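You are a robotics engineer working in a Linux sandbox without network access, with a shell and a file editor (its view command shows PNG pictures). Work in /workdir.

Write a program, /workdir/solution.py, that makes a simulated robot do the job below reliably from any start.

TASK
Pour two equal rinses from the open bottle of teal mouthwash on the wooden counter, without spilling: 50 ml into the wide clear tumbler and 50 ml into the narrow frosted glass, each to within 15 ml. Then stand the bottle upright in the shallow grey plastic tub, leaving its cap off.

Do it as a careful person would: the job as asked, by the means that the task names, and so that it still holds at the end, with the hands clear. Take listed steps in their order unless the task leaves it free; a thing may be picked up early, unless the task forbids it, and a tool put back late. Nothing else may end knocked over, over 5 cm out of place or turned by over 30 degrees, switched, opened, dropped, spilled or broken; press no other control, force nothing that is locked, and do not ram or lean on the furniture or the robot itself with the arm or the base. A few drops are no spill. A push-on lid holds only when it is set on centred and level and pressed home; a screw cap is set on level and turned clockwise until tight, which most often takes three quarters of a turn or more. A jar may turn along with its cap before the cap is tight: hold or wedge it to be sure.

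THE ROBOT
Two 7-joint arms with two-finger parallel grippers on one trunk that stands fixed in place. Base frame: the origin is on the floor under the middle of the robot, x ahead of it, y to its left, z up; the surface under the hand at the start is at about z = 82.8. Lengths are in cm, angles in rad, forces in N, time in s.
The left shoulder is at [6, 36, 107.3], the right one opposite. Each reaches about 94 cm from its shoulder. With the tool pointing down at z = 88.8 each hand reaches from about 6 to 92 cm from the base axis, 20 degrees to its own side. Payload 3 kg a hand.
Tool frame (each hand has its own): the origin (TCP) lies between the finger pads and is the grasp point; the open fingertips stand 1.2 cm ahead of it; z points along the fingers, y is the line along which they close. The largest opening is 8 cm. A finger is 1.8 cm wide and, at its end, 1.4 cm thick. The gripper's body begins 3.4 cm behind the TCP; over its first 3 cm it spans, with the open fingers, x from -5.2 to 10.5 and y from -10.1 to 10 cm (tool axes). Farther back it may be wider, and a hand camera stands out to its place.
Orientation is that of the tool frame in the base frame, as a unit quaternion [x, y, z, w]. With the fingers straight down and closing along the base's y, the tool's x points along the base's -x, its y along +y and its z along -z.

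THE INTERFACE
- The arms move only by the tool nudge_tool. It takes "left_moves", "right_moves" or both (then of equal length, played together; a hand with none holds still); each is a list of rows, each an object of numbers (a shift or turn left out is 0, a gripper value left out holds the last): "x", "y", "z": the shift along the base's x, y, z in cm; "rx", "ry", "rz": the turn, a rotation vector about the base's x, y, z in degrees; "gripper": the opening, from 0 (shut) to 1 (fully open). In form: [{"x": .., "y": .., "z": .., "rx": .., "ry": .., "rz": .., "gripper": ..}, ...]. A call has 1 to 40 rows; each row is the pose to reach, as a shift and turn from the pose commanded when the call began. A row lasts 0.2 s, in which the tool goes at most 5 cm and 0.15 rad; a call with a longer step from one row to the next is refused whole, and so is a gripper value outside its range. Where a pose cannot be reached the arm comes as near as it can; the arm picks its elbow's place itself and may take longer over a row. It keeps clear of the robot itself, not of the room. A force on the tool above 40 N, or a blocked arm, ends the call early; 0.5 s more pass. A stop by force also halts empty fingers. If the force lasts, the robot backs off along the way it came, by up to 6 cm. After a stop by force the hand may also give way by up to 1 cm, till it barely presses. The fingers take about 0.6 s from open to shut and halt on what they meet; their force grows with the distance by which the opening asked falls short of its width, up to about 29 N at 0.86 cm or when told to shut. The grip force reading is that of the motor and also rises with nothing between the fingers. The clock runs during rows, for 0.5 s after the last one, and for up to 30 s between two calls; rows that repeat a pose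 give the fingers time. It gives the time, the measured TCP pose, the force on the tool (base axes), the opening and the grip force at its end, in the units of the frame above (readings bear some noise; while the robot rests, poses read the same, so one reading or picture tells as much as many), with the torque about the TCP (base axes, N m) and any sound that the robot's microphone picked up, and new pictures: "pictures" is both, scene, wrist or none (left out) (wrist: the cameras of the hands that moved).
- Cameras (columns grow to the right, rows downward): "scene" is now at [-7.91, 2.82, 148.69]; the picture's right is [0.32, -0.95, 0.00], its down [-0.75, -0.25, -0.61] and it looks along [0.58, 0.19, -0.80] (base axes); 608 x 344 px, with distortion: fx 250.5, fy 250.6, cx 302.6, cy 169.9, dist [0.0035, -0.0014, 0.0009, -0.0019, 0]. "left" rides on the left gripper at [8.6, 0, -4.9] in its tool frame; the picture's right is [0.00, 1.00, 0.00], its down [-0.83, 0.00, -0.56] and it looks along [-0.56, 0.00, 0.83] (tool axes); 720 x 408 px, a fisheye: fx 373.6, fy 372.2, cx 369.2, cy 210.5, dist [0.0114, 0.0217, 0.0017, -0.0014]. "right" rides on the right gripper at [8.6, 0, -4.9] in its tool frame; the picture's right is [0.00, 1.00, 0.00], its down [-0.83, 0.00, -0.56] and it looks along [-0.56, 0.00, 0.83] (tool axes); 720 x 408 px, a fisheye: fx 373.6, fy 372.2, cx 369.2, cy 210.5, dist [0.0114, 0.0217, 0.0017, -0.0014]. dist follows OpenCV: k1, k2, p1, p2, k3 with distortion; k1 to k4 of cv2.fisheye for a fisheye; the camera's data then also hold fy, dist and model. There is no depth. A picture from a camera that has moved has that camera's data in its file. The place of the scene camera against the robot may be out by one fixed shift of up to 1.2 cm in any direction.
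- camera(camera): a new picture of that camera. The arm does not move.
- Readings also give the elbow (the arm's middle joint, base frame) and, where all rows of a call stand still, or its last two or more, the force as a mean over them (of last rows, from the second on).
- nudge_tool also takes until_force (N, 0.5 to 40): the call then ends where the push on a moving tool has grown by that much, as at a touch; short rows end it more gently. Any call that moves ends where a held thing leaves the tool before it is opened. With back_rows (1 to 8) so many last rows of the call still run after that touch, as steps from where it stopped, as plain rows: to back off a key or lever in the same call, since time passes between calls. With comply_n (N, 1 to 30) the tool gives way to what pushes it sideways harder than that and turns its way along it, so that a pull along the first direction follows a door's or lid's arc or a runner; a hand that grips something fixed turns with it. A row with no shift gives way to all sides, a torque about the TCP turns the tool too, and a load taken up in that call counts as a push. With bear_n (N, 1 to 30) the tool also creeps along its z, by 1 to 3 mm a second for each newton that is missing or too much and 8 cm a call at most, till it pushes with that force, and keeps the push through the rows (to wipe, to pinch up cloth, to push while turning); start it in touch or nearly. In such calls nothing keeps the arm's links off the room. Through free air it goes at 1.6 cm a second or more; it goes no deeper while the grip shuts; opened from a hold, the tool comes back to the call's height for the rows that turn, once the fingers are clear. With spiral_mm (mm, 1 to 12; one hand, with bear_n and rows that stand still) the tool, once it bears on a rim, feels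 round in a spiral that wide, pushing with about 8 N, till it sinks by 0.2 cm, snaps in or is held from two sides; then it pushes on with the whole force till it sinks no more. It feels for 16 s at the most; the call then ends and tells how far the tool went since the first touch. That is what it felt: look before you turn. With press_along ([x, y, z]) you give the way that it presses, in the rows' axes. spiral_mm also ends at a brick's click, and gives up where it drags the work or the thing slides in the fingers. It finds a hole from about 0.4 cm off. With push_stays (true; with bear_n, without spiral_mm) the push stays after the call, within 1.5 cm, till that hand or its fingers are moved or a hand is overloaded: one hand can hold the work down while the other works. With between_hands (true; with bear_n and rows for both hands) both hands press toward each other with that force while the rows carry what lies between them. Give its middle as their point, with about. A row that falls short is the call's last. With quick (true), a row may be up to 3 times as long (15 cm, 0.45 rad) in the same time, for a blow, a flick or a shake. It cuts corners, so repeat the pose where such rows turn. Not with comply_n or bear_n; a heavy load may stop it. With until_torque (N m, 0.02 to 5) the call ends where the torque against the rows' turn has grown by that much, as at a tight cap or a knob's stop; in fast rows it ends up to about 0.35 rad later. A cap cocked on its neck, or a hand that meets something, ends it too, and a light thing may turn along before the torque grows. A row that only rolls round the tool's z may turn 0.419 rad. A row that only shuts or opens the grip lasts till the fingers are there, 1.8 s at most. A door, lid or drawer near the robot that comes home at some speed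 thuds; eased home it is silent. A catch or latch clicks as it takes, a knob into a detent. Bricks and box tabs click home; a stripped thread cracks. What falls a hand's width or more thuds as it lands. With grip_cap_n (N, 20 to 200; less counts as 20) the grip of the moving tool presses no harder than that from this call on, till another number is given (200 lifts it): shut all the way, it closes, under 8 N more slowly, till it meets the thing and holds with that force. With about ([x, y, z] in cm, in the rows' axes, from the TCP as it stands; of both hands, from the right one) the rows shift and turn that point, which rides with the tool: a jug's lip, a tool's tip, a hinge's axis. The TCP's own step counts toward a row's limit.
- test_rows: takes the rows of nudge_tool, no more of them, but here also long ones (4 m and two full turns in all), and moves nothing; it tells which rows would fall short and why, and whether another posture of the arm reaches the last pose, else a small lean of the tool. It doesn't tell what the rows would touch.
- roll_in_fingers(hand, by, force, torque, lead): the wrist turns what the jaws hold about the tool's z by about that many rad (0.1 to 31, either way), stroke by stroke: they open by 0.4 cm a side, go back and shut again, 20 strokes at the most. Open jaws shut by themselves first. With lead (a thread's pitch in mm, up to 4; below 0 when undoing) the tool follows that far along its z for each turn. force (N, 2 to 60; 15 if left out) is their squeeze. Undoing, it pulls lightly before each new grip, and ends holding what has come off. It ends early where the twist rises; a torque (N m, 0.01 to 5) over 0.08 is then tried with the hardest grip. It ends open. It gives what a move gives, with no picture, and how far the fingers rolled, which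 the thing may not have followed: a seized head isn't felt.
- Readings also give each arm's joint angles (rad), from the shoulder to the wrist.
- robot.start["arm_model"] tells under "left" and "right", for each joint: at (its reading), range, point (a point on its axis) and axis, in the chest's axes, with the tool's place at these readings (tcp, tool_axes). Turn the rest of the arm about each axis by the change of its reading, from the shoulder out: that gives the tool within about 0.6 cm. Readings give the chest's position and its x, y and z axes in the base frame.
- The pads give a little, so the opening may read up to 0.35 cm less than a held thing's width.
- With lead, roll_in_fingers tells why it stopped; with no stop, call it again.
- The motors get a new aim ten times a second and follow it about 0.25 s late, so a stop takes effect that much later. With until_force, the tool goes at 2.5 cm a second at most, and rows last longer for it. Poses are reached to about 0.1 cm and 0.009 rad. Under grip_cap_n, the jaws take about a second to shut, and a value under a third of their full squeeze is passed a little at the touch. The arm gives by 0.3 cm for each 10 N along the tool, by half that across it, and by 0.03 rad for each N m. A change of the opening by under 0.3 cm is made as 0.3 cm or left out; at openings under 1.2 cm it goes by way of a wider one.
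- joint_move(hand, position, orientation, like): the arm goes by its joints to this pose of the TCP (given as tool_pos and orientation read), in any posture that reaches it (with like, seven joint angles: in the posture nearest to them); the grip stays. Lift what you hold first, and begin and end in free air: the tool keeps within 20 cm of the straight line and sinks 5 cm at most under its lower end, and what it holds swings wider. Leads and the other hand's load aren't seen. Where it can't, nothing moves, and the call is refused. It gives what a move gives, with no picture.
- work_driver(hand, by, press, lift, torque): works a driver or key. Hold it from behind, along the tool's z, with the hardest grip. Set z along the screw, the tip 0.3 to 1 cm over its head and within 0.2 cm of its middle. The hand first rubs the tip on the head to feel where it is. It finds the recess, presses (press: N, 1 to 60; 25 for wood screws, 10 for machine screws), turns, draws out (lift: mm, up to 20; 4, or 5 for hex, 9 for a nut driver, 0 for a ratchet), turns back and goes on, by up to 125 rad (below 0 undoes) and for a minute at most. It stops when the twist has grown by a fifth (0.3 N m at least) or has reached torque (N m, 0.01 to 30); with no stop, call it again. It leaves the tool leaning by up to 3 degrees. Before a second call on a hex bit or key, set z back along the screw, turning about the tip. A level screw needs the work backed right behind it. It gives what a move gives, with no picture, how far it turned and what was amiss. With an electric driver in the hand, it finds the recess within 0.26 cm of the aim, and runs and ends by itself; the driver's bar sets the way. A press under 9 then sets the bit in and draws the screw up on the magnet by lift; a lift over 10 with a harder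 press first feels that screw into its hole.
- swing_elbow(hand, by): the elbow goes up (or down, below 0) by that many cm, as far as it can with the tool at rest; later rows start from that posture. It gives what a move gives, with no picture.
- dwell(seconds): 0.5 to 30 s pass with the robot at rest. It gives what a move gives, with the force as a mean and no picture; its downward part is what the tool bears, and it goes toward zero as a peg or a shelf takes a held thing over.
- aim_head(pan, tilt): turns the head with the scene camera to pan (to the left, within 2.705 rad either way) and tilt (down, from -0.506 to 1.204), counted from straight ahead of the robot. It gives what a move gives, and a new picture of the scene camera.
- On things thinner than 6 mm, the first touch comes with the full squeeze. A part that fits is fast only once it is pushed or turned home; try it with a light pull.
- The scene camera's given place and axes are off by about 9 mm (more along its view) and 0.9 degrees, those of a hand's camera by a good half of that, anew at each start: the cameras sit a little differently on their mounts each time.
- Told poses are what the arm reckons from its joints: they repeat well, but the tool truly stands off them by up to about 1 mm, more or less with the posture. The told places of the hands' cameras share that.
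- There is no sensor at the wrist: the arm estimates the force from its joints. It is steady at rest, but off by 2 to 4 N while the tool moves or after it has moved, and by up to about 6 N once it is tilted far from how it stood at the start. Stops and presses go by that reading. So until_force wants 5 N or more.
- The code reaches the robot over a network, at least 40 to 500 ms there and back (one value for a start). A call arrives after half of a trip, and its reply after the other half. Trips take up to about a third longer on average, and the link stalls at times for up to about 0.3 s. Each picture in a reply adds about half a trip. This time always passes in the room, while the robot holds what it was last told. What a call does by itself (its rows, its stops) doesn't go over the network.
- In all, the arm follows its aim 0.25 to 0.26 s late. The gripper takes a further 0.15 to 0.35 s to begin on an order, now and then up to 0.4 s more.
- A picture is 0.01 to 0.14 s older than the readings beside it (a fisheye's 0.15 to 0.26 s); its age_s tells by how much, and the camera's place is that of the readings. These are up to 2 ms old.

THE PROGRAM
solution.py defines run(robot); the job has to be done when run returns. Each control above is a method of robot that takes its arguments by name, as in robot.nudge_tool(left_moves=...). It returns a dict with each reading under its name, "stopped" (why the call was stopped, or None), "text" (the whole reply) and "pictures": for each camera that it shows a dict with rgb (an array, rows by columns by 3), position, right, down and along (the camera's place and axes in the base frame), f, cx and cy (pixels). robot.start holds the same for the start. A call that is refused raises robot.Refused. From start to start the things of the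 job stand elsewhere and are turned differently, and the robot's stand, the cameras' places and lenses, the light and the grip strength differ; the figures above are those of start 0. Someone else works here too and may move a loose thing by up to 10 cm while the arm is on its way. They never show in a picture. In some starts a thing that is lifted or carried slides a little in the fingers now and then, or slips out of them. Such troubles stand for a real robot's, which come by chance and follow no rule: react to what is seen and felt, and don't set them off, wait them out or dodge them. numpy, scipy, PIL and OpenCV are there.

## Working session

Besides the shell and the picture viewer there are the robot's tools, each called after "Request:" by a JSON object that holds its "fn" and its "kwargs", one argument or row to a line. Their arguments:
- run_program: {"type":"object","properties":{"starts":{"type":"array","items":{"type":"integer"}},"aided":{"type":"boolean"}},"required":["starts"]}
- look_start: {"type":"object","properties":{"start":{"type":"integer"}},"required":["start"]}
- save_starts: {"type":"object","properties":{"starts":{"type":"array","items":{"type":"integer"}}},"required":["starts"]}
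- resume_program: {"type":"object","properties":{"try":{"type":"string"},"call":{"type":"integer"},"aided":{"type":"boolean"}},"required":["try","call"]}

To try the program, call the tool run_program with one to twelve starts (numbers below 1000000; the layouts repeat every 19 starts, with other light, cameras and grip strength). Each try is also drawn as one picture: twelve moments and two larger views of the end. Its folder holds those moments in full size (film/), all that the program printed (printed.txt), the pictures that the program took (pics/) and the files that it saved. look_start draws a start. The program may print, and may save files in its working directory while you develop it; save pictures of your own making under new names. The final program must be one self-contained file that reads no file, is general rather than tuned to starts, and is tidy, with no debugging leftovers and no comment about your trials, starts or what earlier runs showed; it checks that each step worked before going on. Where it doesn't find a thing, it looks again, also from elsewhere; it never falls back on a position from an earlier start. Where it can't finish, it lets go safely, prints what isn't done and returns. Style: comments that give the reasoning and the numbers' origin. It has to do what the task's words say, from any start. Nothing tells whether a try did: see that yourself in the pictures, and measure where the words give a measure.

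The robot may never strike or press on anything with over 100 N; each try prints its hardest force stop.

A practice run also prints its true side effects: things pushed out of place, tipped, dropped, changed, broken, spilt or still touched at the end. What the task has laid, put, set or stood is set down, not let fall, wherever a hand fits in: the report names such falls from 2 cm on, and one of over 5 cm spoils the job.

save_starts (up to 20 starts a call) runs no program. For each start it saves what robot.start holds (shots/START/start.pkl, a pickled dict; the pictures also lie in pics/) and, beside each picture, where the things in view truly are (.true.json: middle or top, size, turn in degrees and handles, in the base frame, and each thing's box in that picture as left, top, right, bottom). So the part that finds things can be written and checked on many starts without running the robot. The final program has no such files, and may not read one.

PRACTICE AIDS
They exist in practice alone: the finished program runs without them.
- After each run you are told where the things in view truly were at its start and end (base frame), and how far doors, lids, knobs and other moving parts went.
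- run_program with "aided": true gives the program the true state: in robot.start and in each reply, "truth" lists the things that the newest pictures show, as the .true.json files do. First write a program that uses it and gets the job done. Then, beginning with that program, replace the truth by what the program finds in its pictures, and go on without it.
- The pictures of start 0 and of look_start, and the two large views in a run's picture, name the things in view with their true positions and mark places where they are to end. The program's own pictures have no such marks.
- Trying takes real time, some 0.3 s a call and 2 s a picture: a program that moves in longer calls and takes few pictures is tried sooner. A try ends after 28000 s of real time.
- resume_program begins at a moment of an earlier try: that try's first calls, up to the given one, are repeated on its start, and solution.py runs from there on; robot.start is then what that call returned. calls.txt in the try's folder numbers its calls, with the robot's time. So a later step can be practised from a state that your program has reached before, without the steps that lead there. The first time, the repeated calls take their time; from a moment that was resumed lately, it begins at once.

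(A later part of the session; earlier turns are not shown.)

```bash
cd /workdir; cat dev/parts/40_arm.py dev/parts/50_plan.py dev/parts/60_drive.py
```

```text
# ---------------------------------------------------------------------------- hand and arm

CAMERA = np.array([8.6, 0.0, -4.9])     # in the tool frame; it looks 34 degrees off the fingers
DOWN = tool_axes(0.0, 90.0)
DOUBTFUL = 0.01                         # the ease of a pose that the arm may or may not reach


def hand_balls(opening):
    """Balls (x, y, z, radius) that fill the hand, in the tool frame: from the robot's
    description and from pictures that the one hand's camera took of the other."""
    balls = [(0, 0, -13.5, 4.8), (0, 0, -18, 5.0), (0, 0, -25, 5.2), (6.3, 0, -8.3, 1.6), (9.2, 0, -7.2, 1.7)]
    for s in (-1, 1):
        finger = s * (opening / 2 + 0.7)
        balls += [(x, finger, z, 0.72) for x in (-0.3, 0.3) for z in (0.5, -0.6)] + [(0, finger + s * 0.8, -2.3, 1.3)]
        balls += [(-4, s * 0.7, z, 1.4) for z in (-5.4, -7.4)]
        balls += [(x, s * y, z, 0.8) for x, z in ((9.3, -5.6), (10.3, -7.2), (8.2, -6.4)) for y in (0.5, 1.5)]
    for z, radius, count in ((-4.95, 1.5, 13), (-6.4, 2.1, 9), (-8.3, 2.7, 7)):
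        balls += [(0, y, z, radius) for y in np.linspace(radius - 10.2, 10.2 - radius, count)]
    return np.array(balls)


def held_balls(grip):
    """Points on the bottle as balls in the tool frame.  grip is the tool's pose in the bottle's frame."""
    heights = np.r_[np.linspace(0, 9.6, 8), 10.4, 11.4, 12.4, 14.6]
    points = np.vstack([flask_ring(h, 12) for h in heights] + [heading(np.arange(0, 360, 45)) * 1.66 + 12.8 * UP])
    return np.column_stack([carry(np.linalg.inv(grip), points), np.zeros(len(points))])


def placed(balls, tools):
    centres = carry(tools, balls[:, :3])
    return np.concatenate([centres, np.broadcast_to(balls[:, 3:], centres.shape[:-1] + (1,))], -1)


def posture(hand, tools):
    """How the arm holds these poses, with its elbow up as its controller keeps it: how easily
    (1 with room to spare in all joints, 0 at a limit), the reading of joint 7 (rad), and balls
    that fill wrist, forearm and elbow.  The lengths are those of robot.start['arm_model']: the
    wrist's centre lies 20.7 cm behind the TCP and 8.8 cm off the tool's axis, upper arm and
    forearm are 32.7 and 39.3 cm long, and joint 5 is bent 0.21 rad against the forearm."""
    shoulder = np.array([6, 36 * SIDE[hand], 107.3])
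    x, z = tools[..., :3, 0], tools[..., :3, 2]
    centre = place_of(tools) - 20.7 * z
    offset = unit(across(shoulder + 20 * UP - centre, z))
    for _ in range(20):
        wrist = centre + 8.8 * offset
        reach = norm(wrist - shoulder)
        along = unit(wrist - shoulder)
        normal = unit(np.cross(UP, along))
        above = np.cross(along, normal)
        bend = np.arccos(np.clip((39.28 ** 2 + reach ** 2 - 32.66 ** 2) / (2 * 39.28 * reach), -1, 1))[..., None]
        axis5 = np.cos(bend + 0.21) * along - np.sin(bend + 0.21) * above
        wanted = unit(-across(axis5, z))
        offset = unit(0.5 * offset + wanted)
    elbow = wrist - 39.28 * (np.cos(bend) * along - np.sin(bend) * above)
    axis6 = np.cross(z, offset)
    q5 = np.arctan2(dot(np.cross(normal, axis6), axis5), dot(normal, axis6))
    q6 = np.arccos(np.clip(dot(axis5, z), -1, 1))
    q7 = wrap(0.785 - SIDE[hand] * np.arctan2(dot(np.cross(offset, x), z), dot(offset, x)), 2 * np.pi) - 0.785
    ease = np.min([(2.3 - np.abs(q5)) / 0.7, (q6 - 0.15) / 0.5, (3 - q6) / 0.4,
                   (2.76 - np.abs(q7 + 0.785)) / 0.4, 1 - 20 * norm(offset - wanted)], 0)
    # Joint 7 runs from -3.65 to 2.08.  With joint 6 near 0 the wrist is singular: a small swing
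    # of the elbow then changes joints 5 and 7 a lot, and only the robot can tell if it will do.
    singular = q6 < 0.4
    ease = np.min([np.where(singular, np.maximum(ease, DOUBTFUL), ease), (71 - reach) / 5, (reach - 27) / 8], 0)
    q7 = np.where(singular, np.nan, q7)
    inward = -SIDE[hand] * axis6        # the forearm's cover bulges to this side
    parts = [(wrist, 6.0), (wrist + 8 * inward, 5.3), (0.72 * wrist + 0.28 * elbow + 4 * inward, 6.7),
             (0.45 * wrist + 0.55 * elbow, 6.7), (0.2 * wrist + 0.8 * elbow, 7.0), (elbow, 8.0)]
    return ease, q7, np.stack([np.concatenate([p, np.full_like(bend, r)], -1) for p, r in parts], -2)


def gap_between(balls, others):
    """Distance of each of the balls from the nearest of the others (k, 4)."""
    a, b = balls[..., :3], others[:, :3]
    squares = dot(a, a)[..., None] - 2 * a @ b.T + dot(b, b)
    return (np.sqrt(np.maximum(squares, 0)) - others[:, 3]).min(-1) - balls[..., 3]


class Limb:
    """An arm with its fingers at an opening, and with the bottle in them if a grip is given."""

    def __init__(self, hand, opening, grip=None):
        self.hand, self.grip = hand, grip
        self.own = hand_balls(opening)
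        self.load = np.zeros((0, 4)) if grip is None else held_balls(grip)

    def balls(self, tools):
        """All that it takes up in these poses, as (k, 4), thinned out to one ball in 2 cm."""
        parts = [posture(self.hand, tools)[2], placed(self.own, tools), placed(self.load, tools)]
        balls = np.concatenate(parts, -2).reshape(-1, 4)
        return balls[np.unique((balls / 2).round(), axis=0, return_index=True)[1]] + [0, 0, 0, 0.5]

    def assess(self, room, paths, skip=(), others=None):
        """For each path (n, k, 4, 4), the least ease of the arm and its least gap to the room on
        the way.  The other arm's balls count as 4 cm thicker, since its posture is less sure."""
        ease, q7, arm = posture(self.hand, paths)
        ease = np.where((np.abs(np.diff(q7)) > 2).any(1), -1, ease.min(1))
        gap = np.full(len(paths), -1.0)
        able = ease > 0
        skip = tuple(skip) + (() if self.grip is None else ('bottle',))
        parts = [(np.concatenate([arm[able], placed(self.own, paths[able])], 2), skip),
                 (placed(self.load, paths[able]), skip + ('counter',))]
        gaps = [room.gap(balls[..., :3], unseen) - balls[..., 3] for balls, unseen in parts]
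        if others is not None:
            gaps += [gap_between(balls, others) - 4 for balls, _ in parts]
        gap[able] = np.concatenate(gaps, 2).min((1, 2), initial=np.inf)
        return ease, gap

    def rate(self, room, paths, skip=(), others=None, least=0.5):
        """A mark for each path: up to 2 for ease and 3 cm of room, -inf where it cannot be gone."""
        ease, gap = self.assess(room, paths, skip, others)
        mark = np.sqrt(np.clip(ease, 0, 1)) + np.sqrt(np.clip((gap - least) / 3, 0, 1)) - (ease <= DOUBTFUL)
        return np.where((ease > 0) & (gap > least), mark, -np.inf)


def yaw_and_lean(tool):
    """A tool's orientation as a lean (rotation vector) from straight down, then a turn about the vertical."""
    q = Rotation.from_matrix(axes_of(tool) @ DOWN.T).as_quat()
    yaw = np.degrees(2 * np.arctan2(q[2], q[3]))
    return yaw, turn_of(about(2, -yaw) @ axes_of(tool) @ DOWN.T)


def glide(a, b, step=4.5, spin=8.0, long_way=False):
    """Poses from a to b in steps of at most so many cm and degrees.  The lean changes evenly in
    the hand's own axes, so a bottle in it is never tipped farther than at a or b."""
    (yaw_a, lean_a), (yaw_b, lean_b) = yaw_and_lean(a), yaw_and_lean(b)
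    swing = wrap(yaw_b - yaw_a)
    swing -= 360 * np.copysign(long_way, swing)
    way = place_of(b) - place_of(a)
    count = int(np.ceil(max(norm(way) / step, 1.05 * np.hypot(swing, norm(lean_b - lean_a)) / spin, 1)))
    t = np.arange(1, count + 1)[:, None] / count
    return pose(place_of(a) + t * way, about(2, yaw_a + t[:, 0] * swing) @ turn(lean_a + t * (lean_b - lean_a)) @ DOWN)


def through(first, keys, **pace):
    return np.concatenate([glide(a, b, **pace) for a, b in zip([first, *keys], keys)])


def hover(hand, tool, height):
    """A pose over this one, with the fingers nearly down, in which the wrist can turn freely.
    At a pitch of 75 degrees a held bottle leans by 30 at most, far from where it would spill."""
    axes = tool_axes(yaw_and_lean(tool)[0], 75.0)
    inward = unit((np.array([6, 36 * SIDE[hand], 0]) - place_of(tool)) * [1, 1, 0])
    over = np.r_[place_of(tool)[:2], max(TOP + height, place_of(tool)[2])]
    options = pose(over + np.arange(0, 21, 4)[:, None] * inward, axes)
    return options[np.argmax(np.minimum(posture(hand, options)[0], 0.4))]


def routes(room, limb, a, b, others):
    """Paths through free air from a to b, the shortest first: two for each way round that the
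    wrist may turn.  With the TCP 23 cm over the counter a held bottle clears the glasses by 3 cm."""
    # An arm that has once been stretched straight does not bend back by itself.
    if posture(limb.hand, b)[0] <= 0:
        return []
    found = {False: [], True: []}
    for height, long_way in itertools.product((23, 29, 35), found):
        over_a, over_b = hover(limb.hand, a, height), hover(limb.hand, b, height)
        for start, end in itertools.product(([over_a], []), ([over_b], [])):
            leave, arrive = (start or [a])[0], (end or [b])[0]
            parts = [through(a, start)] if start else []
            parts += [glide(leave, arrive, long_way=long_way)] + ([glide(arrive, b)] if end else [])
            path = np.concatenate(parts)
            ease, gap = limb.assess(room, path[None, :max(len(path) - 1, 1)], others=others)
            if ease[0] > 0 and gap[0] > 0.5:
                found[long_way].append((len(path) + 12 * max(3 - gap[0], 0) + 40 * max(0.5 - ease[0], 0), path))
    best = [route for some in found.values() for route in sorted(some, key=lambda f: f[0])[:2]]
    return [path for _, path in sorted(best, key=lambda f: f[0])]


# ---------------------------------------------------------------------------- planning

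# The fingers take the flask by its flat faces, coming along its wide side with the camera on
# top, so that pouring is a plain pitch forward.  These are the tool's poses in the bottle's frame:
# as deep as the palm allows, which stays 0.5 cm off the shoulder.  The steeper one lifts the
# hand over the basin, but dips the camera lower in a pour.
GRIPS = [pose((-1.3, 0, 8.5), tool_axes(0.0, 45.0)), pose((-1.9, 0, 8.4), tool_axes(0.0, 57.0))]
HELD, OPEN = 4.2, 6.4           # openings of the fingers: on the flask, and 1.1 cm off each face
BACK_OFF = np.array([-3.4, 0, 7.3])     # from the grip to where the fingertips are over the mouth
LIFT = 13 * UP                          # the bottle's foot then clears the glasses by 2.5 cm
RINSES = ('tumbler', 'glass')
ENTRY_TILT = 30.0                       # a pour begins and ends here; a full bottle runs over at 60


def flask_cells():
    """The middles of cells of 0.25 cm that fill the bottle's hollow, and one cell's volume."""
    x, y, z = grid(*(np.arange(low + 0.125, high, 0.25) for low, high in ((-4, 4), (-2.25, 2.25), (FLASK_FLOOR, 14.6))))
    half = np.interp(z, *FLASK.T)
    inside = (x / (half - FLASK_WALL)) ** 4 + (y / (half * FLASK_FLAT - FLASK_WALL)) ** 4 < 1
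    return np.column_stack([x, y, z])[inside], 0.25 ** 3


CELLS, CELL = flask_cells()


def lip_of(roll):
    """The lowest point of the mouth, for a bottle that is rolled about its axis and then tipped."""
    mouth = flask_ring(FLASK[-1, 0], 48, FLASK_WALL)
    return mouth[np.argmax(mouth @ heading(-roll))]


def tilt_for(content, roll):
    """The tilt at which the bottle keeps just this much; it loses about 7 ml for each degree."""
    tilts = np.arange(120.0, 39.0, -4.0)
    depths = (CELLS - lip_of(roll)) @ (about(1, tilts) @ about(2, roll))[:, 2].T
    return float(np.interp(content, (depths < 0).sum(0) * CELL, tilts))


def rate_stands(room, hand, grip, bottles):
    """How well the hand can set the bottle down in each pose and leave it, or come and take it."""
    keys = [bottles @ shifted(grip, by) for by in (BACK_OFF, BACK_OFF / 2, 0 * UP, LIFT / 2, LIFT)]
    return Limb(hand, OPEN).rate(room, np.stack(keys, 1), ('bottle',), least=0.2)


def tub_stands(room, hand, grip):
    """Poses for the bottle in the tub, the best first.  The tub's floor is 6.6 cm wide and the
    flask 4.2 cm thick; turned by 20 degrees it still has 0.5 cm on each side."""
    tub = room.things['tub']
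    end, swing, along = grid((0, 180), np.arange(-20, 21, 5), (0, -2.5, 2.5))
    bottles = pose(tub.place + along[:, None] * heading(tub.yaw) + TUB_FLOOR * UP, about(2, tub.yaw + end + swing))
    marks = rate_stands(room, hand, grip, bottles) - (swing / 22) ** 2 - np.abs(along) / 12
    return ranked(marks, bottles)


def ranked(marks, options):
    """(mark, option) for all that can be done, the best first."""
    return [(marks[i], options[i]) for i in np.argsort(-marks) if np.isfinite(marks[i])]


class Pour(namedtuple('Pour', 'name azimuth roll lift')):
    """A way to pour into the named glass: the bottle is rolled about its axis and tips toward
    azimuth; its lip stays lift above the least height that the glass allows."""

    # The stream lands 1 to 2 cm beyond the lip, so the lip stays this far short of the middle.
    SHORT = {'tumbler': 1.4, 'glass': 0.7}

    def bottle(self, grip, tilts):
        """The bottle's poses for a glass at the origin and an azimuth of 0.  The lip sinks as the
        bottle tips: as far as leaves 1.2 cm between the rim and the bottle or the hand.  At the
        entry tilt it is another 5.5 cm higher, so that the foot clears a glass that was moved."""
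        axes = about(1, tilts) @ about(2, self.roll)
        heights = SOLIDS[self.name][3] + np.arange(17, 1.4, -0.25)
        lips = np.multiply.outer(heights + TOP, UP) - [self.SHORT[self.name], 0, 0]
        bottles = pose(lips[:, None] - axes @ lip_of(self.roll), axes)
        balls = placed(np.vstack([hand_balls(HELD), held_balls(grip)]), bottles @ grip)
        gap = (gap_to(self.name, Thing(TOP * UP, 0.0), balls[..., :3]) - balls[..., 3]).min(-1)
        lowest = np.maximum((gap > 1.2).cumprod(0).sum(0) - 1, 0)
        lifts = self.lift + np.interp(tilts, (ENTRY_TILT, 65), (5.5, 0))
        return shifted(bottles[lowest, np.arange(len(tilts))], np.multiply.outer(lifts - TOP, UP))

    def tools(self, room, grip, tilts):
        glass = pose(room.things[self.name].place, about(2, self.azimuth))
        return glass[..., None, :, :] @ self.bottle(grip, np.array(tilts, float)) @ grip

    def sweep(self, room, grip, remains):
        """The hand's poses from the entry tilt until the bottle keeps so much, and for 6 degrees
        more: the flow lags behind the tilt, and the bottle may be emptier than it looked."""
        return self.tools(room, grip, tilts_between(ENTRY_TILT, tilt_for(remains, self.roll) + 6))


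def tilts_between(first, last, step=7.0):
    return np.linspace(first, last, int(abs(last - first) / step) + 2)


def pours(room, hand, grip, name, remains):
    """Ways to pour into a glass until the bottle keeps so much, the best first.  A rolled bottle
    pours from a corner of its mouth and a high lip aims worse, so both are last resorts."""
    azimuths = np.arange(0.0, 360.0, 10.0)
    limb, marks, options = Limb(hand, HELD, grip), [], []
    for roll, lift in ((0, 0), (0, 1.5), (20, 0), (-20, 0), (35, 0), (-35, 0), (0, 3)):
        paths = Pour(name, azimuths, roll, lift).sweep(room, grip, remains)
        marks.append(limb.rate(room, paths, (name,), least=1.0) - np.sqrt(abs(roll)) / 5 - lift / 3)
        options += [Pour(name, azimuth, roll, lift) for azimuth in azimuths]
        if np.max(marks[-1]) > 1.5:
            break
    return ranked(np.concatenate(marks), options)


def viewpoints(room, hand, name, steepness, others, screens, distances=(22, 28, 35, 42, 50)):
    """Poses from which the hand's camera, under the hand, sees a thing from nearby and so
    many degrees above the level, the best first.  The arm keeps clear of the balls in others,
    and its sight of those in screens."""
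    azimuth, slope, distance, pan = grid(range(0, 360, 10), steepness + np.array([0, 8, 16]), distances, (0, -28, 28))
    target = room.things[name].place + 3 * UP
    away = np.sin(np.radians(slope))[:, None] * UP - np.cos(np.radians(slope))[:, None] * heading(azimuth)
    axes = tool_axes(azimuth + pan + 180, 180 - 34 - slope)
    tools = pose(target + distance[:, None] * away - axes @ CAMERA, axes)
    marks = Limb(hand, 8.0).rate(room, tools[:, None], others=others, least=2.0)
    # The cone from the camera to the thing's foot, as a row of balls that shrink toward the camera.
    share = np.linspace(0.08, 1, 16)
    cone = np.dstack([target + (distance[:, None] * share)[..., None] * away[:, None],
                      np.tile((1 - share) * 3.5, (len(tools), 1))])
    clear = np.minimum(room.gap(cone[..., :3], (name, 'counter')) - cone[..., 3], gap_between(cone, screens)).min(1)
    # Bare wood is the best ground to see mouthwash against.
    ground = np.clip(room.gap(target - 2 * UP + 9 * heading(azimuth), ('counter', name)), 0, 3)
    marks += np.clip(clear, -2, 1.5) / 2 + ground / 8 - (slope - steepness) / 25 - distance / 18 - np.abs(pan) / 100
    return ranked(np.where(clear > -1.5, marks, -np.inf), tools)


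# ---------------------------------------------------------------------------- driving

class Arms:
    """The robot's controls, in terms of poses."""

    def __init__(self, robot):
        self.robot, self.reading = robot, robot.start
        self.mounts = {hand: np.zeros(6) for hand in SIDE}

    def tool(self, hand):
        axes = Rotation.from_quat(self.reading[hand + '_orientation']).as_matrix()
        return pose(self.reading[hand + '_tool_pos'], axes)

    def opening(self, hand):
        return self.reading[hand + '_gripper_width']

    def view(self, hand):
        """The picture that came with the last reading."""
        return View(self.reading['pictures'][hand], self.mounts[hand])

    def look(self, hand):
        return View(self.robot.camera(camera=hand)['pictures'][hand], self.mounts[hand])

    def turns(self, hand, path):
        """The rotation vectors from the hand to each pose; they go on smoothly past half a turn."""
        q = Rotation.from_matrix(axes_of(path) @ axes_of(self.tool(hand)).T).as_quat()
        q *= np.cumprod(np.where(dot(q, np.vstack([[0, 0, 0, 1], q[:-1]])) < 0, -1, 1))[:, None]
        return 2 * np.degrees(np.arctan2(norm(q[:, :3]), q[:, 3]))[:, None] * unit(q[:, :3])

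    def rows(self, hand, path):
        """Rows count from the commanded pose, which is the measured one to 0.1 cm."""
        moves = np.column_stack([place_of(path) - place_of(self.tool(hand)), self.turns(hand, path)])
        return {hand + '_moves': [dict(zip(('x', 'y', 'z', 'rx', 'ry', 'rz'), row)) for row in moves.tolist()]}

    def reaches(self, hand, path):
        some = np.unique(np.linspace(len(path) - 1, 0, 40).round().astype(int))
        try:
            return 'every row is in reach' in self.robot.test_rows(**self.rows(hand, path[some]))['text']
        except self.robot.Refused:
            return False

    def nudge(self, **arguments):
        """One call; returns whether it ended at the touch that until_force asked for."""
        self.reading = self.robot.nudge_tool(**arguments)
        stopped = self.reading['stopped'] or ''
        if 'left the tool' in stopped:
            raise Missing('bottle', 'in the fingers any more')
        if stopped and 'until_force' not in arguments:
            raise Setback(f'an arm was {stopped}')
        return bool(stopped)

    def follow(self, hand, path, rest=0):
        """Go along the path, 0.2 s for each pose, and stay for rest rows at its end."""
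        ahead = np.concatenate([path] + [path[-1:]] * rest)
        while len(ahead):
            count = (norm(self.turns(hand, ahead[:40])) < 175).cumprod().sum()
            self.nudge(**self.rows(hand, ahead[:count]))
            error = np.linalg.inv(ahead[count - 1]) @ self.tool(hand)
            if norm(place_of(error)) > 1.0 or norm(turn_of(axes_of(error))) > 4:
                raise Setback(f'the {hand} arm fell short')
            ahead = ahead[count:]

    def move(self, hand, keys, rest=0, **pace):
        self.follow(hand, through(self.tool(hand), keys, **pace), rest)

    def follow_in_view(self, hand, path):
        """A short move that ends with a picture from each hand: (this hand's, the other's)."""
        self.nudge(**self.rows(hand, path), **{OTHER[hand] + '_moves': [{'x': 0.0}] * len(path)}, pictures='wrist')
        return self.view(hand), self.view(OTHER[hand])

    def feel(self, hand, goal, step):
        """Go toward the goal until the hand meets something; returns whether it did.
        The force reading drifts by up to 4 N on the move, so a touch is 8 N."""
        return self.nudge(**self.rows(hand, glide(self.tool(hand), goal, step)), until_force=8)

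    def set_fingers(self, hand, opening):
        self.nudge(**{hand + '_moves': [{'gripper': opening / 8}]})
```

```bash
cd /workdir; sed -n 1,260p dev/parts/70_job.py
```

```text
# ---------------------------------------------------------------------------- the job

def parking(hand, pitch=90.0):
    """Out to the side and 37 cm over the counter, where the arm is in no one's way."""
    return pose((38, 52 * SIDE[hand], 120), tool_axes(180.0, pitch))


def survey_poses(hand):
    """Four views from 35 cm over the counter.  The wrist turns by 135 degrees between them,
    which sets the errors of the camera's mount apart from those of the things' places."""
    s = SIDE[hand]
    return [pose((x, s * y - 4, z), tool_axes(180.0 + s * swing, pitch))
            for x, y, z, swing, pitch in ((67, 18, 119, -85, 82), (54, 17, 116, -35, 82),
                                          (49, 0, 121, 0, 85), (58, -8, 117, 50, 82))]


class Hold:
    """The bottle in a hand, meant for these steps.  first and seen are its slides from the place
    that this style of grip gives it, as the hand's camera saw them at first and last."""

    # After sliding by 2.5 cm the pads would be off the flat faces.  A step is begun only up to the
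    # first of these, and broken off at the second, which leaves room for the way to a new grip.
    WORN, SPENT = 0.7, 1.4

    def __init__(self, hand, style, steps, seen):
        self.hand, self.style, self.steps = hand, style, steps
        self.first = self.seen = seen
        self.first_grip = self.grip()

    def grip(self):
        """The tool's pose in the bottle's frame.  At first the bottle stood centred between the
        pads, so only the shift along its wide side was real, and the rest is the camera's error."""
        return np.linalg.inv(displaced(np.eye(4), self.seen - self.first * [0, 1, 1, 1])) @ GRIPS[self.style]

    def slid(self):
        return norm(place_of(self.grip()) - place_of(self.first_grip))

    def track(self, view, tool):
        """Follow the bottle's slides.  It mostly sits still, so another place has to match clearly better."""
        bottle = tool @ np.linalg.inv(GRIPS[self.style])
        seen, score = fit_collar(view, bottle, self.seen, (-0.12, 0.12), (-0.12, 0.12), (-0.15, 0.15))
        anywhere = np.r_[self.first[:3], self.seen[3]]
        other, rival = fit_collar(view, bottle, anywhere, (-1.2, 2.7), (-0.3, 0.3), (-2.1, 0.45))
        if rival > score + 0.08:
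            seen, score = other, rival
        if score > 0.2:
            self.seen = fit_lean(view, bottle, seen)
        else:
            print(f'collar unseen {score:.2f}')


class Job:
    def __init__(self, robot):
        self.arms = Arms(robot)
        self.todo = [*RINSES, 'tub']
        self.poured = dict.fromkeys(RINSES, 0.0)
        self.room = self.hold = self.filled = None
        self.marks = {}             # how well each (hand, style of grip, step) can be done
        self.mishaps = Counter()    # how often each (hand, style of grip) has gone wrong
        self.tried = None           # the last of those that was tried
        self.half_hidden = set()    # things that a picture missed, though a search found them unmoved

    # ------------------------------------------------------------------------ going places

    def limb(self, hand):
        return Limb(hand, self.arms.opening(hand), None if hand in self.free_hands() else self.hold.grip())

    def balls(self, hand):
        return self.limb(hand).balls(self.arms.tool(hand))

    def travel(self, hand, goal, then=(), rest=0):
        """Go to the goal through free air, if the arm can also go on from there through the
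        poses in then, and back.  Returns whether it went."""
        onward = [through(goal, [*then, *then[-2::-1], goal], spin=16.0)] if len(then) else []
        for path in routes(self.room, self.limb(hand), self.arms.tool(hand), goal, self.balls(OTHER[hand])):
            if self.arms.reaches(hand, np.concatenate([path] + onward)):
                self.arms.follow(hand, path, rest)
                return True
        return False

    def park(self, hand):
        if norm(place_of(self.arms.tool(hand)) - place_of(parking(hand))) < 2:
            return
        for _ in range(3):
            if self.travel(hand, parking(hand, 90.0 if hand in self.free_hands() else 70.0)):
                return
            self.arms.move(hand, [shifted(self.arms.tool(hand), 5 * UP)])
        raise Setback(f'the {hand} arm finds no way out')

    # ------------------------------------------------------------------------ looking

    def tour(self):
        """Pictures of the whole counter, from both hands in turn."""
        views = []
        for hand in ('right', 'left'):
            for tool in survey_poses(hand):
                self.arms.move(hand, [tool], rest=1)
                views.append(self.arms.look(hand))
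            self.arms.move(hand, [parking(hand)])
        return views

    def closer_views(self, name):
        """Up to four pictures of where a thing is thought to be, from well apart, by the free hands."""
        views, seen_from = [], []
        for hand in self.free_hands():
            others = self.balls(OTHER[hand])
            for _, tool in viewpoints(self.room, hand, name, 50, others, others)[:150]:
                fresh = all(norm(place_of(tool) - place) > 16 for place in seen_from)
                if len(views) < 4 and fresh and self.travel(hand, tool, rest=1):
                    views.append(self.arms.look(hand))
                    seen_from.append(place_of(tool))
            self.park(hand)
        return views

    def survey(self):
        """Find the things, the room and the cameras' true mounts, and see how full the bottle is."""
        views = [self.arms.view(hand) for hand in SIDE]
        self.arms.move('left', [parking('left')])
        views += self.tour()
        calibrate(views, search_counter(views, 1.2)[0], self.arms.mounts)
        for attempt in range(3):
            things, scores = search_counter(views, 0.3)
            calibrate(views, things, self.arms.mounts)
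            self.room = Room(views, things)
            weakest = min(scores, key=scores.get)
            if scores[weakest] > 0.55:
                break
            if attempt == 2:
                raise Unfinished(f'the {weakest} was not found')
            views += self.closer_views(weakest)
        yaw, level = read_bottle(views, things['bottle'].place)
        things['bottle'] = things['bottle']._replace(yaw=yaw)
        self.filled = (level - FLASK_FLOOR) * FLASK_SECTION

    def find_again(self, name):
        """Look for a thing up to 13 cm from where it was; returns whether it was found."""
        things = self.room.things
        for _ in range(2):
            views = self.closer_views(name)
            thing, score = search_near(views, name, things[name], 13) if views else (None, 0)
            if score > 0.3:
                things[name] = thing._replace(yaw=read_bottle(views, thing.place)[0]) if name == 'bottle' else thing
                self.marks.clear()
            if score > 0.5:
                return True
        return False

    def locate(self, name, view):
        """Make sure that a thing still stands where it did, and correct its place.  The picture is
        from just over it and places it to 0.2 cm.  Part of a rim may be hidden, but not of the collar."""
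        thing = self.room.things[name]
        place, score = sight(view, name, thing, 2.0)
        print(f'locate {name} {np.round(place - thing.place, 2)} {score:.2f}')
        if score > (0.6 if name == 'bottle' else 0.4) and norm(place - thing.place) < 1.3:
            self.room.things[name] = Thing(place, fit_yaw(view, place) if name == 'bottle' else thing.yaw)
        elif name not in self.half_hidden:
            raise Missing(name)

    def track(self, view=None):
        """See how the bottle sits in the fingers; returns the picture."""
        hand = self.hold.hand
        if self.arms.opening(hand) < 1.0:
            raise Missing('bottle', 'in the fingers any more')
        view = view or self.arms.look(hand)
        self.hold.track(view, self.arms.tool(hand))
        return view

    def held_bottle(self):
        return self.arms.tool(self.hold.hand) @ np.linalg.inv(self.hold.grip())

    # ------------------------------------------------------------------------ choosing hands

    def content(self):
        return self.filled - sum(self.poured.values())

    def remains(self, name):
        """What the bottle is to keep after the rinse in this glass."""
        return self.filled - RINSE * (RINSES.index(name) + 1)

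    def ways(self, hand, grip, step):
        if step == 'tub':
            return tub_stands(self.room, hand, grip)
        return pours(self.room, hand, grip, step, self.remains(step))

    def prospects(self):
        """For each hand and style of grip, the steps that it does well from now on without a
        new grip, and a mark for them.  Well is a mark of 1.2, or as good as any other's."""
        options = list(itertools.product(SIDE, range(len(GRIPS))))
        for (hand, style), step in itertools.product(options, self.todo):
            if (hand, style, step) not in self.marks:
                ways = self.ways(hand, GRIPS[style], step)
                self.marks[hand, style, step] = ways[0][0] if ways else -np.inf
        best = {step: max(self.marks[(*option, step)] for option in options) for step in self.todo}
        if best[self.todo[0]] == -np.inf:
            raise Unfinished(f'neither arm reaches the {self.todo[0]}')
        prospects = {}
        for option in options:
            marks = {step: self.marks[(*option, step)] for step in self.todo}
            steps = list(itertools.takewhile(lambda step: marks[step] > min(1.2, best[step] - 0.25), self.todo))
            # The less steep grip lies deeper on the flask, so it wins a tie.
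            worth = sum(1 + marks[step] / 4 for step in steps) - 0.2 * option[1] - 2 * self.mishaps[option]
            prospects[option] = steps, worth
        return prospects

    # ------------------------------------------------------------------------ taking and setting down

    def take(self):
        """Take the bottle with the hand and grip that get farthest, and lift it."""
        bottle = self.room.things['bottle']
        ends = pose(bottle.place, about(2, bottle.yaw + np.array([0.0, 180.0])))
        options = []
        for (hand, style), (steps, worth) in self.prospects().items():
            for mark, end in ranked(rate_stands(self.room, hand, GRIPS[style], ends), ends):
                options.append((worth + 2.5 * min(mark, 1.4) + mark / 4, hand, style, steps, end))
        for _, hand, style, steps, end in sorted(options, key=lambda option: -option[0]):
            self.tried = hand, style
            self.park(OTHER[hand])
            if abs(self.arms.opening(hand) - OPEN) > 0.3:
                self.arms.set_fingers(hand, OPEN)
            grip = GRIPS[style]
            if self.travel(hand, end @ shifted(grip, BACK_OFF), [end @ grip, end @ shifted(grip, LIFT)], rest=1):
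                return self.grasp(hand, style, steps, end)
        raise Unfinished('neither hand can get at the bottle')

    def grasp(self, hand, style, steps, bottle):
        arms, grip = self.arms, GRIPS[style]
        self.locate('bottle', arms.look(hand))
        seen = self.room.things['bottle']
        swing = wrap(seen.yaw - azimuth_of(bottle[:3, 0]), 180)
        print(f'swing {swing:.0f}')
        if abs(swing) > 10:
            return
        bottle = pose(seen.place, about(2, swing) @ axes_of(bottle))
        arms.move(hand, [bottle @ shifted(grip, share * BACK_OFF) for share in (0.85, 0)], step=1.5)
        arms.set_fingers(hand, 0)
        view, held = arms.look(hand), arms.tool(hand) @ np.linalg.inv(grip)
        seen, score = fit_collar(view, held, np.zeros(4), (-0.9, 0.9), (-0.3, 0.3), (-0.4, 0.7))
        print(f'gripped {hand} {style} {steps} {arms.opening(hand)} {np.round(seen, 2)} {score:.2f}')
        # The pads give, so the opening reads up to 0.35 cm less than the flask's thickness.
        if abs(arms.opening(hand) - (HELD - 0.15)) > 0.4 or score < 0.2 or abs(seen[0]) > 0.8:
            self.let_go(hand, bottle @ shifted(grip, BACK_OFF))
            raise Setback('the fingers did not close on the bottle\'s flat faces')
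        self.hold = Hold(hand, style, steps, fit_lean(view, held, seen))
        arms.follow(hand, shifted(arms.tool(hand), np.multiply.outer([0.04, 0.12, 0.25, 0.45, 0.7, 1], LIFT)))

    def let_go(self, hand, clear):
        """Open the fingers and draw them off the standing bottle, to the pose clear."""
        self.hold = None
        self.arms.set_fingers(hand, OPEN)
        self.arms.move(hand, [clear], step=1.5, rest=1)

    def set_down(self, bottle):
        """Lower the bottle from LIFT over this pose until it stands, let go, and see that it stands."""
        arms, hand = self.arms, self.hold.hand
        # It is felt down from above the tub's rim; the arm stops 0.25 s late, so it ends slowly.
        self.track()
        arms.move(hand, [shifted(bottle, height * UP) @ self.hold.grip() for height in (11, 3.8)], step=3.0)
        self.track()
```

```bash
cd /workdir; sed -n 260,500p dev/parts/70_job.py; cat dev/tail.py dev/build.sh
```

```text
        self.track()
        for height, step in ((0.7, 0.5), (-1.8, 0.2), (-1.8, 0.2)):
            met = arms.feel(hand, shifted(bottle, height * UP) @ self.hold.grip(), step)
            self.track()
            foot = place_of(self.held_bottle()) - place_of(bottle)
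            print(f'set down {met} {np.round(foot, 2)} {np.round(self.hold.seen - self.hold.first, 2)}')
            if met and not 0.7 < foot[2] < 1.6:
                break
        if not met or foot[2] > 0.7:
            arms.move(hand, [shifted(arms.tool(hand), LIFT - foot[2] * UP)], step=3.0)
            raise Setback('the bottle met something on its way down' if met else 'the bottle met no floor')
        self.room.things['bottle'] = Thing(np.r_[(place_of(bottle) + foot)[:2], TOP], azimuth_of(bottle[:3, 0]))
        self.let_go(hand, shifted(arms.tool(hand), axes_of(bottle) @ BACK_OFF))
        self.locate('bottle', arms.look(hand))

    def go_over(self, stands):
        """Carry the bottle to LIFT over the first of these poses that the arm reaches; returns it."""
        grip = self.hold.grip()
        for _, bottle in stands[:6]:
            then = [bottle @ grip, bottle @ shifted(grip, BACK_OFF)]
            if self.travel(self.hold.hand, shifted(bottle, LIFT) @ grip, then):
                return bottle
        return None

    def stand_aside(self, takers):
        """Stand the bottle on free wood, where one of the takers (hand, style, worth) can get at it."""
        hand, grip = self.hold.hand, self.hold.grip()
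        self.park(OTHER[hand])
        now = self.arms.tool(hand)
        spots = self.room.free_spots()
        spot, yaw = grid(range(len(spots)), range(0, 360, 15))
        bottles = pose(spots[spot.astype(int)], about(2, yaw))
        # A near place is preferred, the more so if the bottle has slid; a cm counts like two degrees.
        effort = norm(place_of(bottles) - place_of(now)) + np.abs(wrap(yaw - yaw_and_lean(now)[0])) / 2
        marks = rate_stands(self.room, hand, grip, bottles) - effort * (1 + 3 * self.hold.slid()) / 150
        best = np.argsort(-marks)[:400]
        bottles, marks = bottles[best], marks[best]
        if takers:
            ends = [bottles, bottles @ pose(0 * UP, about(2, 180.0))]
            marks = marks + np.max([rate_stands(self.room, taker, GRIPS[style], end) + worth
                                    for taker, style, worth in takers for end in ends], 0)
        bottle = self.go_over(ranked(marks, bottles))
        if bottle is None:
            raise Setback('no place was reached to stand the bottle')
        self.set_down(bottle)

    # ------------------------------------------------------------------------ the steps

    def pour_plans(self, name):
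        """Ways to pour with this hold, by how well they can be done and watched: each with the
        holding hand's poses, and with poses from which the other hand's camera sees the glass."""
        hand, grip = self.hold.hand, self.hold.grip()
        limb, plans = self.limb(hand), []
        for mark, way in self.ways(hand, grip, name)[:12]:
            tools = way.sweep(self.room, grip, self.remains(name))
            options = viewpoints(self.room, OTHER[hand], name, 30, limb.balls(tools), limb.balls(tools[-5:]))
            if options:
                plans.append((mark + 0.7 * options[0][0], way, tools, [tool for _, tool in options[:12]]))
        return [plan[1:] for plan in sorted(plans, key=lambda plan: -plan[0])]

    def pour(self, name):
        """Work on a glass's rinse; returns False if this hold cannot get at it."""
        hand, watcher = self.hold.hand, OTHER[self.hold.hand]
        self.park(watcher)
        for way, tools, lookouts in self.pour_plans(name):
            if self.travel(hand, tools[0], tools[1:], rest=1):
                self.locate(name, self.track())
                if self.hold.slid() > Hold.WORN:
                    return True
                if any(self.travel(watcher, tool) for tool in lookouts):
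                    self.fill(way)
                    return True
        return False

    def fill(self, way):
        """Pour, and top up, until the glass holds its rinse or the bottle needs a new grip."""
        arms, name, hand = self.arms, way.name, self.hold.hand
        self.locate(name, self.track())
        try:
            arms.follow(hand, self.tipping(way, tilt_for(self.content(), way.roll) - 12))
            gauge = Gauge(name, self.room.things[name].place, arms.look(OTHER[hand]), self.poured[name])
            for _ in range(4):
                self.track()
                if self.hold.slid() > Hold.SPENT:
                    return
                self.dose(way, gauge)
                print(f'The {name} holds {self.poured[name]:.0f} ml.')
                if self.poured[name] > RINSE - 7:
                    self.todo.remove(name)
                    return
            raise Unfinished(f'the level in the {name} does not rise to a rinse')
        finally:
            arms.follow(hand, self.tipping(way, ENTRY_TILT))

    def tipping(self, way, tilt, spin=8.0):
        """The holding hand's path to this tilt, with the lip over the glass all the way."""
        tilts = tilts_between(tilt_of(self.held_bottle()), tilt, 0.9 * spin)[1:]
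        return through(self.arms.tool(self.hold.hand), way.tools(self.room, self.hold.grip(), tilts), spin=spin)

    def dose(self, way, gauge):
        """Tip the bottle bit by bit, by what the other hand's camera reads in the glass.  The flow
        dies away in about 3 s at each tilt, so the glass is bound for what it holds plus 3 s of the
        present flow.  Keeping that just over a rinse is safe however late a reply comes."""
        arms, name, hand = self.arms, way.name, self.hold.hand
        content = self.content()
        onset, enough = (tilt_for(content - out, way.roll) for out in (0, RINSE - self.poured[name]))
        per_degree = 20 / (tilt_for(content - 20, way.roll) - onset)
        # The stream starts about 3 degrees past the reckoned onset, which is sure to 3 degrees.
        tilt = onset - 3
        times, levels = [arms.reading['time_s']], [self.poured[name]]
        for _ in range(30):
            own, watching = arms.follow_in_view(hand, self.tipping(way, tilt, 3.0))
            self.poured[name] = max(gauge.read(watching), levels[-1])
            times.append(arms.reading['time_s'])
            levels.append(self.poured[name])
            flow = np.polyfit(times[-3:], levels[-3:], 1)[0]
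            print(f'{name} tilt {tilt:.1f} (onset {onset:.1f}) level {levels[-1]:.1f} flow {flow:.1f} slid {self.hold.slid():.2f}')
            # Stop now if that comes nearer to a rinse than after another round.  What runs out
            # until the bottle is tipped back is about a third of what a round brings.
            if levels[-1] + 0.8 * flow * (times[-1] - times[-2]) > RINSE:
                break
            self.track(own)
            tilt = tilt_of(self.held_bottle()) + np.clip(0.5 * (RINSE + 7 - levels[-1] - 3 * flow) / per_degree, -2, 2)
            if tilt > enough + 10 or self.hold.slid() > Hold.SPENT:
                break
        arms.follow(hand, self.tipping(way, tilt - 12), rest=3)
        self.poured[name] = gauge.read(arms.look(OTHER[hand]))

    def put_in_tub(self):
        """Stand the bottle in the tub; returns False if this hold cannot get at it."""
        hand, grip = self.hold.hand, self.hold.grip()
        self.park(OTHER[hand])
        # Right over the tub the bottle would hide it, so the hand first looks from beside or behind it.
        looks = [(shifted(bottle, LIFT + axes_of(bottle) @ aside) @ grip, bottle)
                 for _, bottle in self.ways(hand, grip, 'tub')[:3] for aside in ((0, 14, 0), (0, -14, 0), (-17, 0, 0))]
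        here = place_of(self.arms.tool(hand))
        for tool, bottle in sorted(looks, key=lambda l: norm(place_of(l[0]) - here) - 20 * posture(hand, l[0])[0]):
            if self.travel(hand, tool, [shifted(bottle, LIFT) @ grip, bottle @ grip], rest=1):
                self.locate('tub', self.track())
                break
        bottle = self.go_over(self.ways(hand, self.hold.grip(), 'tub'))
        if bottle is None:
            return False
        self.set_down(bottle)
        self.locate('tub', self.arms.look(hand))
        return True

    def advance(self):
        """Do the next thing that brings the job on."""
        if not self.hold:
            # A standing bottle whose middle is 1.5 cm within the tub's rim can only be in the tub.
            things = self.room.things
            if self.todo == ['tub'] and gap_to('tub', things['tub'], things['bottle'].place + UP) < -1.5:
                self.todo.clear()
            else:
                self.take()
            return
        self.track()
        hold, step = self.hold, self.todo[0]
        print(f'advance {step} {hold.steps} slid {hold.slid():.2f} {np.round(hold.seen - hold.first, 2)}')
        # The way into the tub is no longer than that to a new grip.
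        if step not in hold.steps or hold.slid() > Hold.WORN and step != 'tub':
            self.stand_aside([(*option, worth) for option, (steps, worth) in self.prospects().items() if steps])
        elif not (self.put_in_tub() if step == 'tub' else self.pour(step)):
            self.marks[hold.hand, hold.style, step] = -np.inf
            hold.steps = []

    def recover(self, setback):
        """Look for what was missed, or else for what the hand was bound for."""
        things, missed = self.room.things, isinstance(setback, Missing)
        name = setback.name if missed else self.todo[0] if self.hold else 'bottle'
        self.mishaps[self.tried] += not missed
        if self.hold and name == 'bottle':
            # A bottle that slipped as it was lifted stands right under the hand.
            hand, last, self.hold = self.hold.hand, self.held_bottle(), None
            things[name] = Thing(np.r_[place_of(last)[:2], TOP], 0.0)
            self.arms.set_fingers(hand, OPEN)
            return self.locate(name, self.arms.look(hand))
        for hand in sorted(SIDE, key=lambda hand: hand not in self.free_hands()):
            self.park(hand)
        before = things[name].place
        if not self.find_again(name) and missed:
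            raise Unfinished(f'the {name} no longer stands where it was, and was not found near there')
        if missed and name != 'bottle' and norm(things[name].place - before) < 0.7:
            self.half_hidden.add(name)

    def free_hands(self):
        return [hand for hand in SIDE if not (self.hold and self.hold.hand == hand)]

    def work(self):
        self.survey()
        setbacks, pending = 0, None
        for _ in range(80):
            try:
                if pending:
                    self.recover(pending)
                pending = None
                self.advance()
            except Setback as setback:
                print(f'Setback: {setback}.')
                setbacks, pending = setbacks + 1, pending if isinstance(pending, Missing) else setback
            if not self.todo or setbacks > 15:
                break
        if self.todo:
            raise Unfinished('there were too many setbacks')

    def leave(self):
        """Stand the bottle somewhere if it is still held, and take the hands away."""
        if self.hold:
            self.stand_aside([])
        for hand in SIDE:
            self.park(hand)


def run(robot):
    job = Job(robot)
    for part in (job.work, job.leave):
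        try:
            part()
        except (Unfinished, Setback, robot.Refused) as reason:
            print(f'Stopped: {reason}.')
    for step in job.todo:
        print('Not done: ' + ('the bottle is not in the tub.' if step == 'tub' else f'the rinse in the {step}.'))
    for name in RINSES:
        if job.poured[name] > RINSE + 15:
            print(f'Not done right: the {name} holds too much.')


# ---- dev tail: logs calls, never part of the final program
import pickle as _pk, sys as _sys, traceback as _tb, time as _tm
_run = run
class _Spy:
    def __init__(s, r): s._r = r; s.log = []; s.start = r.start; s.Refused = r.Refused; s.n = 0; s.t = 0
    def __getattr__(s, k):
        f = getattr(s._r, k)
        def g(**kw):
            r = f(**kw); s.n += 1; s.t = r.get('time_s', s.t)
            d = {a: b for a, b in r.items() if a != 'pictures'}
            j = _J[0]; who = []; fr = _sys._getframe(1)
            while fr and len(who) < 7: who.append(fr.f_code.co_name); fr = fr.f_back
            st = dict(todo=list(j.todo), things=j.room and {n: tuple(t) for n, t in j.room.things.items()}, mounts={h: m.copy() for h, m in j.arms.mounts.items()},
                      hold=j.hold and dict(j.hold.__dict__, grip=j.hold.grip()), tools={h: j.arms.tool(h) for h in SIDE}, poured=dict(j.poured), filled=j.filled)
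            s.log.append((s.n, k, {a: (len(b) if isinstance(b, list) else b) for a, b in kw.items()}, d, st, who))
            if k == 'test_rows' and 'every row' not in r['text']: print('   TEST', r['text'][r['text'].find('('):][:130])
            if r.get('stopped'): print('   STOP', r['stopped'][:80])
            return r
        return g
_J = [None]; _init = Job.__init__
def _i(s, r): _J[0] = s; _init(s, r)
Job.__init__ = _i
def inspect(j):
    for name in ('tumbler', 'glass'):
        got = 0
        for hand in sorted(SIDE, key=lambda h: -SIDE[h] * j.room.things[name].place[1]):
            others = j.balls(OTHER[hand]); seen = []
            for _, tool in viewpoints(j.room, hand, name, 14, others, others, (17, 22, 28))[:60]:
                if got < INSPECT and all(norm(place_of(tool) - p) > 12 for p in seen) and j.travel(hand, tool, rest=1):
                    j.arms.look(hand); got += 1; seen.append(place_of(tool)); print('inspect', name, hand)
            j.park(hand)
    v = j.closer_views('bottle'); p = j.room.things['bottle'].place + TUB_FLOOR * UP
    if v: left = (read_bottle(v, p)[1] - FLASK_FLOOR) * FLASK_SECTION; print('left in bottle', len(v), round(left), 'gone', round(j.filled - left))
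INSPECT = 1
def run(robot):
    global print
    spy = _Spy(robot); out = open('log.txt', 'w'); import builtins
    def print(*a): builtins.print(f'[{spy.n} {spy.t:.1f}]', *a, file=out); out.flush()
    try:
        _run(spy); t = spy.t
        if INSPECT and not _J[0].hold: inspect(_J[0])
    except Exception: _tb.print_exc(file=out); builtins.print('CRASH', _tb.format_exc()[-300:])
    finally:
        j = _J[0]; builtins.print('todo', j.todo, {k: round(v) for k, v in j.poured.items()}, 'filled', j.filled and round(j.filled), 't', spy.t)
        _pk.dump(spy.log, open('calls.pkl', 'wb')); out.close()
#!/bin/sh
# build.sh [dev]: assemble solution.py (dev adds the logging tail)
cd /workdir/dev; cat parts/*.py > ../solution.py
[ "$1" = dev ] && cat tail.py >> ../solution.py
python -c "import ast;ast.parse(open('/workdir/solution.py').read())"
```

```bash
cd /workdir; cat dev/data.py; ls runs; ls runs/012_start31 runs/012_start31/pics | head -100; grep -n "glass" runs/012_start31/log.txt | head -40
```

```text
import pickle,glob,numpy as np,sys
sys.path.insert(0,'/workdir/dev')
KEY={'bottle':'mouthwash bottle','tumbler':'rinsing cup','glass':'toothbrush glass','tub':'drip tub'}
def parts(*names):
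    g={}
    for f in sorted(glob.glob('/workdir/dev/parts/*.py')):
        if not names or any(n in f for n in names): exec(compile(open(f).read(),f,'exec'),g)
    return g
def sets(pat='007_*'):
    for d in sorted(glob.glob('/workdir/runs/'+pat)):
        log=pickle.load(open(d+'/log.pkl','rb')); T=log[7][4]
        yield d.split('_')[-1],log,{k:(np.array(T[v]['centre'][:2]+[82.8]),T[v]['yaw']+(90 if k=='tub' else 0)) for k,v in KEY.items()}

def start_pics(s):
    from lib import load_cam
    d=glob.glob(f'/workdir/runs/007_{s}')[0]; out=[]
    for h in('left','right'):
        c=load_cam(f'{d}/pics/000_{h}.png'); out.append((h,dict(c.d,rgb=c.rgb)))
    return out
def layout_room(G,s,things=None):
    base,L=pickle.load(open('/workdir/dev/layouts.pkl','rb')); o,T=L[s]
    r=G['Room'].__new__(G['Room']); r.things={k:G['Thing'](*v) for k,v in (things or T).items()}
    r.front,r.wall,r.basin,r.clutter=base['front']+o[0],base['wall']+o[0],base['basin']+o[1],base['clutter']
    r.sheet=G['Sheet'](np.array([20,-75])+o,np.array([21,-74])+o,.5); return r
def calls(run):
    d=glob.glob(f'/workdir/runs/{run}')[0]; return d,pickle.load(open(d+'/calls.pkl','rb'))
def tr(reply,name):
    return next((t for t in reply.get('truth',[]) if t['name']==KEY[name]),None)
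def pic(G,d,n,hand,mounts):
    from lib import load_cam
    c=load_cam(f'{d}/pics/{n:03d}_{hand}.png'); return G['View'](dict(c.d,rgb=c.rgb),mounts[hand])
def pics_of(d,L):
    """call number -> {hand: png}, by the order of the calls that gave pictures"""
    files=sorted(f for f in glob.glob(d+'/pics/*.png') if not f.split('/')[-1].startswith('000'))
    groups={}
    for f in files: groups.setdefault(f.split('/')[-1][:3],{})[f.split('_')[-1][:-4]]=f
    ns=[n for n,k,kw,r,st,who in L if k=='camera' or kw.get('pictures')]
    return dict(zip(ns,groups.values()))
def view(G,f,mounts):
    from lib import load_cam
    c=load_cam(f); return G['View'](dict(c.d,rgb=c.rgb),mounts[f.split('_')[-1][:-4]])
002_start0
003_start5
004_start5
005_start2
006_start14
006_start3
007_start19
007_start20
007_start21
007_start22
007_start23
007_start24
007_start25
007_start26
007_start27
007_start28
008_start21
008_start23
009_start3
009_start8
010_start3
010_start8
011_start0
011_start1
011_start10
011_start11
011_start14
011_start2
011_start4
011_start5
011_start6
011_start7
011_start8
011_start9
012_start14
012_start21
012_start23
012_start31
012_start32
012_start34
012_start35
012_start36
012_start37
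012_start40
012_start41
012_start48
runs/012_start31:
calls.pkl
calls.txt
film
film.png
log.txt
pics
printed.txt
solution.py

runs/012_start31/pics:
000_left.json
000_left.png
000_right.json
000_right.png
000_scene.json
000_scene.png
004_right.json
004_right.png
006_right.json
006_right.png
008_right.json
008_right.png
011_right.json
011_right.png
015_left.json
015_left.png
017_left.json
017_left.png
020_left.json
020_left.png
022_left.json
022_left.png
029_left.json
029_left.png
033_left.json
033_left.png
035_left.json
035_left.png
041_left.json
041_left.png
042_left.json
042_left.png
046_left.json
046_left.png
048_left.json
048_left.png
050_left.json
050_left.png
053_left.json
053_left.png
056_left.json
056_left.png
060_left.json
060_left.png
063_left.json
063_left.png
066_left.json
066_left.png
070_left.json
070_left.png
073_left.json
073_left.png
076_right.json
076_right.png
077_left.json
077_left.png
078_left.json
078_left.png
078_right.json
078_right.png
079_left.json
079_left.png
079_right.json
079_right.png
080_left.json
080_left.png
080_right.json
080_right.png
081_left.json
081_left.png
081_right.json
081_right.png
082_left.json
082_left.png
082_right.json
082_right.png
084_left.json
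084_left.png
084_right.json
084_right.png
085_left.json
085_left.png
085_right.json
085_right.png
086_left.json
086_left.png
086_right.json
086_right.png
087_left.json
2:[26 58.7] gripped left 0 ['tumbler', 'glass'] 4.14 [-0.05  0.02  0.2   0.  ] 0.51
3:[28 60.8] advance tumbler ['tumbler', 'glass'] slid 0.02 [ 0.02  0.01 -0.01  0.  ]
5:[33 73.2] advance tumbler ['tumbler', 'glass'] slid 1.17 [-0.31  0.04 -1.01 -7.5 ]
11:[51 93.0] gripped left 0 ['tumbler', 'glass'] 4.14 [-0.12  0.14  0.22  0.  ] 0.60
12:[53 95.4] advance tumbler ['tumbler', 'glass'] slid 0.19 [-0.   -0.1  -0.16  0.  ]
34:[84 132.7] advance glass ['tumbler', 'glass'] slid 0.53 [-0.11 -0.05 -0.48 -2.25]
35:[89 141.2] locate glass [-0.08 -0.12  0.  ] 0.81
36:[90 141.2] advance glass ['tumbler', 'glass'] slid 0.73 [-0.28 -0.07 -0.62 -5.75]
42:[108 160.8] gripped left 0 ['glass'] 4.14 [0.08 0.1  0.21 0.  ] 0.56
43:[110 162.9] advance glass ['glass'] slid 0.05 [-0.03  0.05 -0.   -0.25]
44:[113 169.1] locate glass [-0.01 -0.01  0.  ] 0.83
45:[116 173.4] locate glass [0.   0.06 0.  ] 0.83
46:[120 177.5] glass tilt 80.3 (onset 83.3) level 0.0 flow 0.0 slid 0.21
47:[121 178.7] glass tilt 82.2 (onset 83.3) level 0.0 flow 0.0 slid 0.11
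48:[122 179.8] glass tilt 84.1 (onset 83.3) level 0.0 flow 0.0 slid 0.12
49:[123 180.9] glass tilt 86.3 (onset 83.3) level 0.0 flow 0.0 slid 0.11
50:[124 182.0] glass tilt 87.7 (onset 83.3) level 7.3 flow 3.3 slid 0.12
51:[125 183.1] glass tilt 92.3 (onset 83.3) level 18.1 flow 8.2 slid 0.20
52:[126 184.2] glass tilt 92.9 (onset 83.3) level 28.4 flow 9.6 slid 0.21
53:[127 185.2] glass tilt 92.4 (onset 83.3) level 37.4 flow 9.2 slid 0.21
54:[128 186.3] glass tilt 91.4 (onset 83.3) level 41.8 flow 6.4 slid 0.21
55:[129 187.4] glass tilt 89.9 (onset 83.3) level 42.6 flow 2.4 slid 0.11
56:[130 188.7] glass tilt 91.2 (onset 83.3) level 43.1 flow 0.5 slid 0.14
57:[131 189.8] glass tilt 91.9 (onset 83.3) level 45.2 flow 1.1 slid 0.16
58:[132 190.9] glass tilt 92.3 (onset 83.3) level 46.8 flow 1.7 slid 0.18
59:[133 192.0] glass tilt 92.5 (onset 83.3) level 51.1 flow 2.7 slid 0.17
60:[135 193.8] The glass holds 51 ml.
61:[137 196.0] advance tub ['glass'] slid 0.05 [ 0.    0.02  0.05 -0.25]
76:[189 267.6] inspect glass left
```

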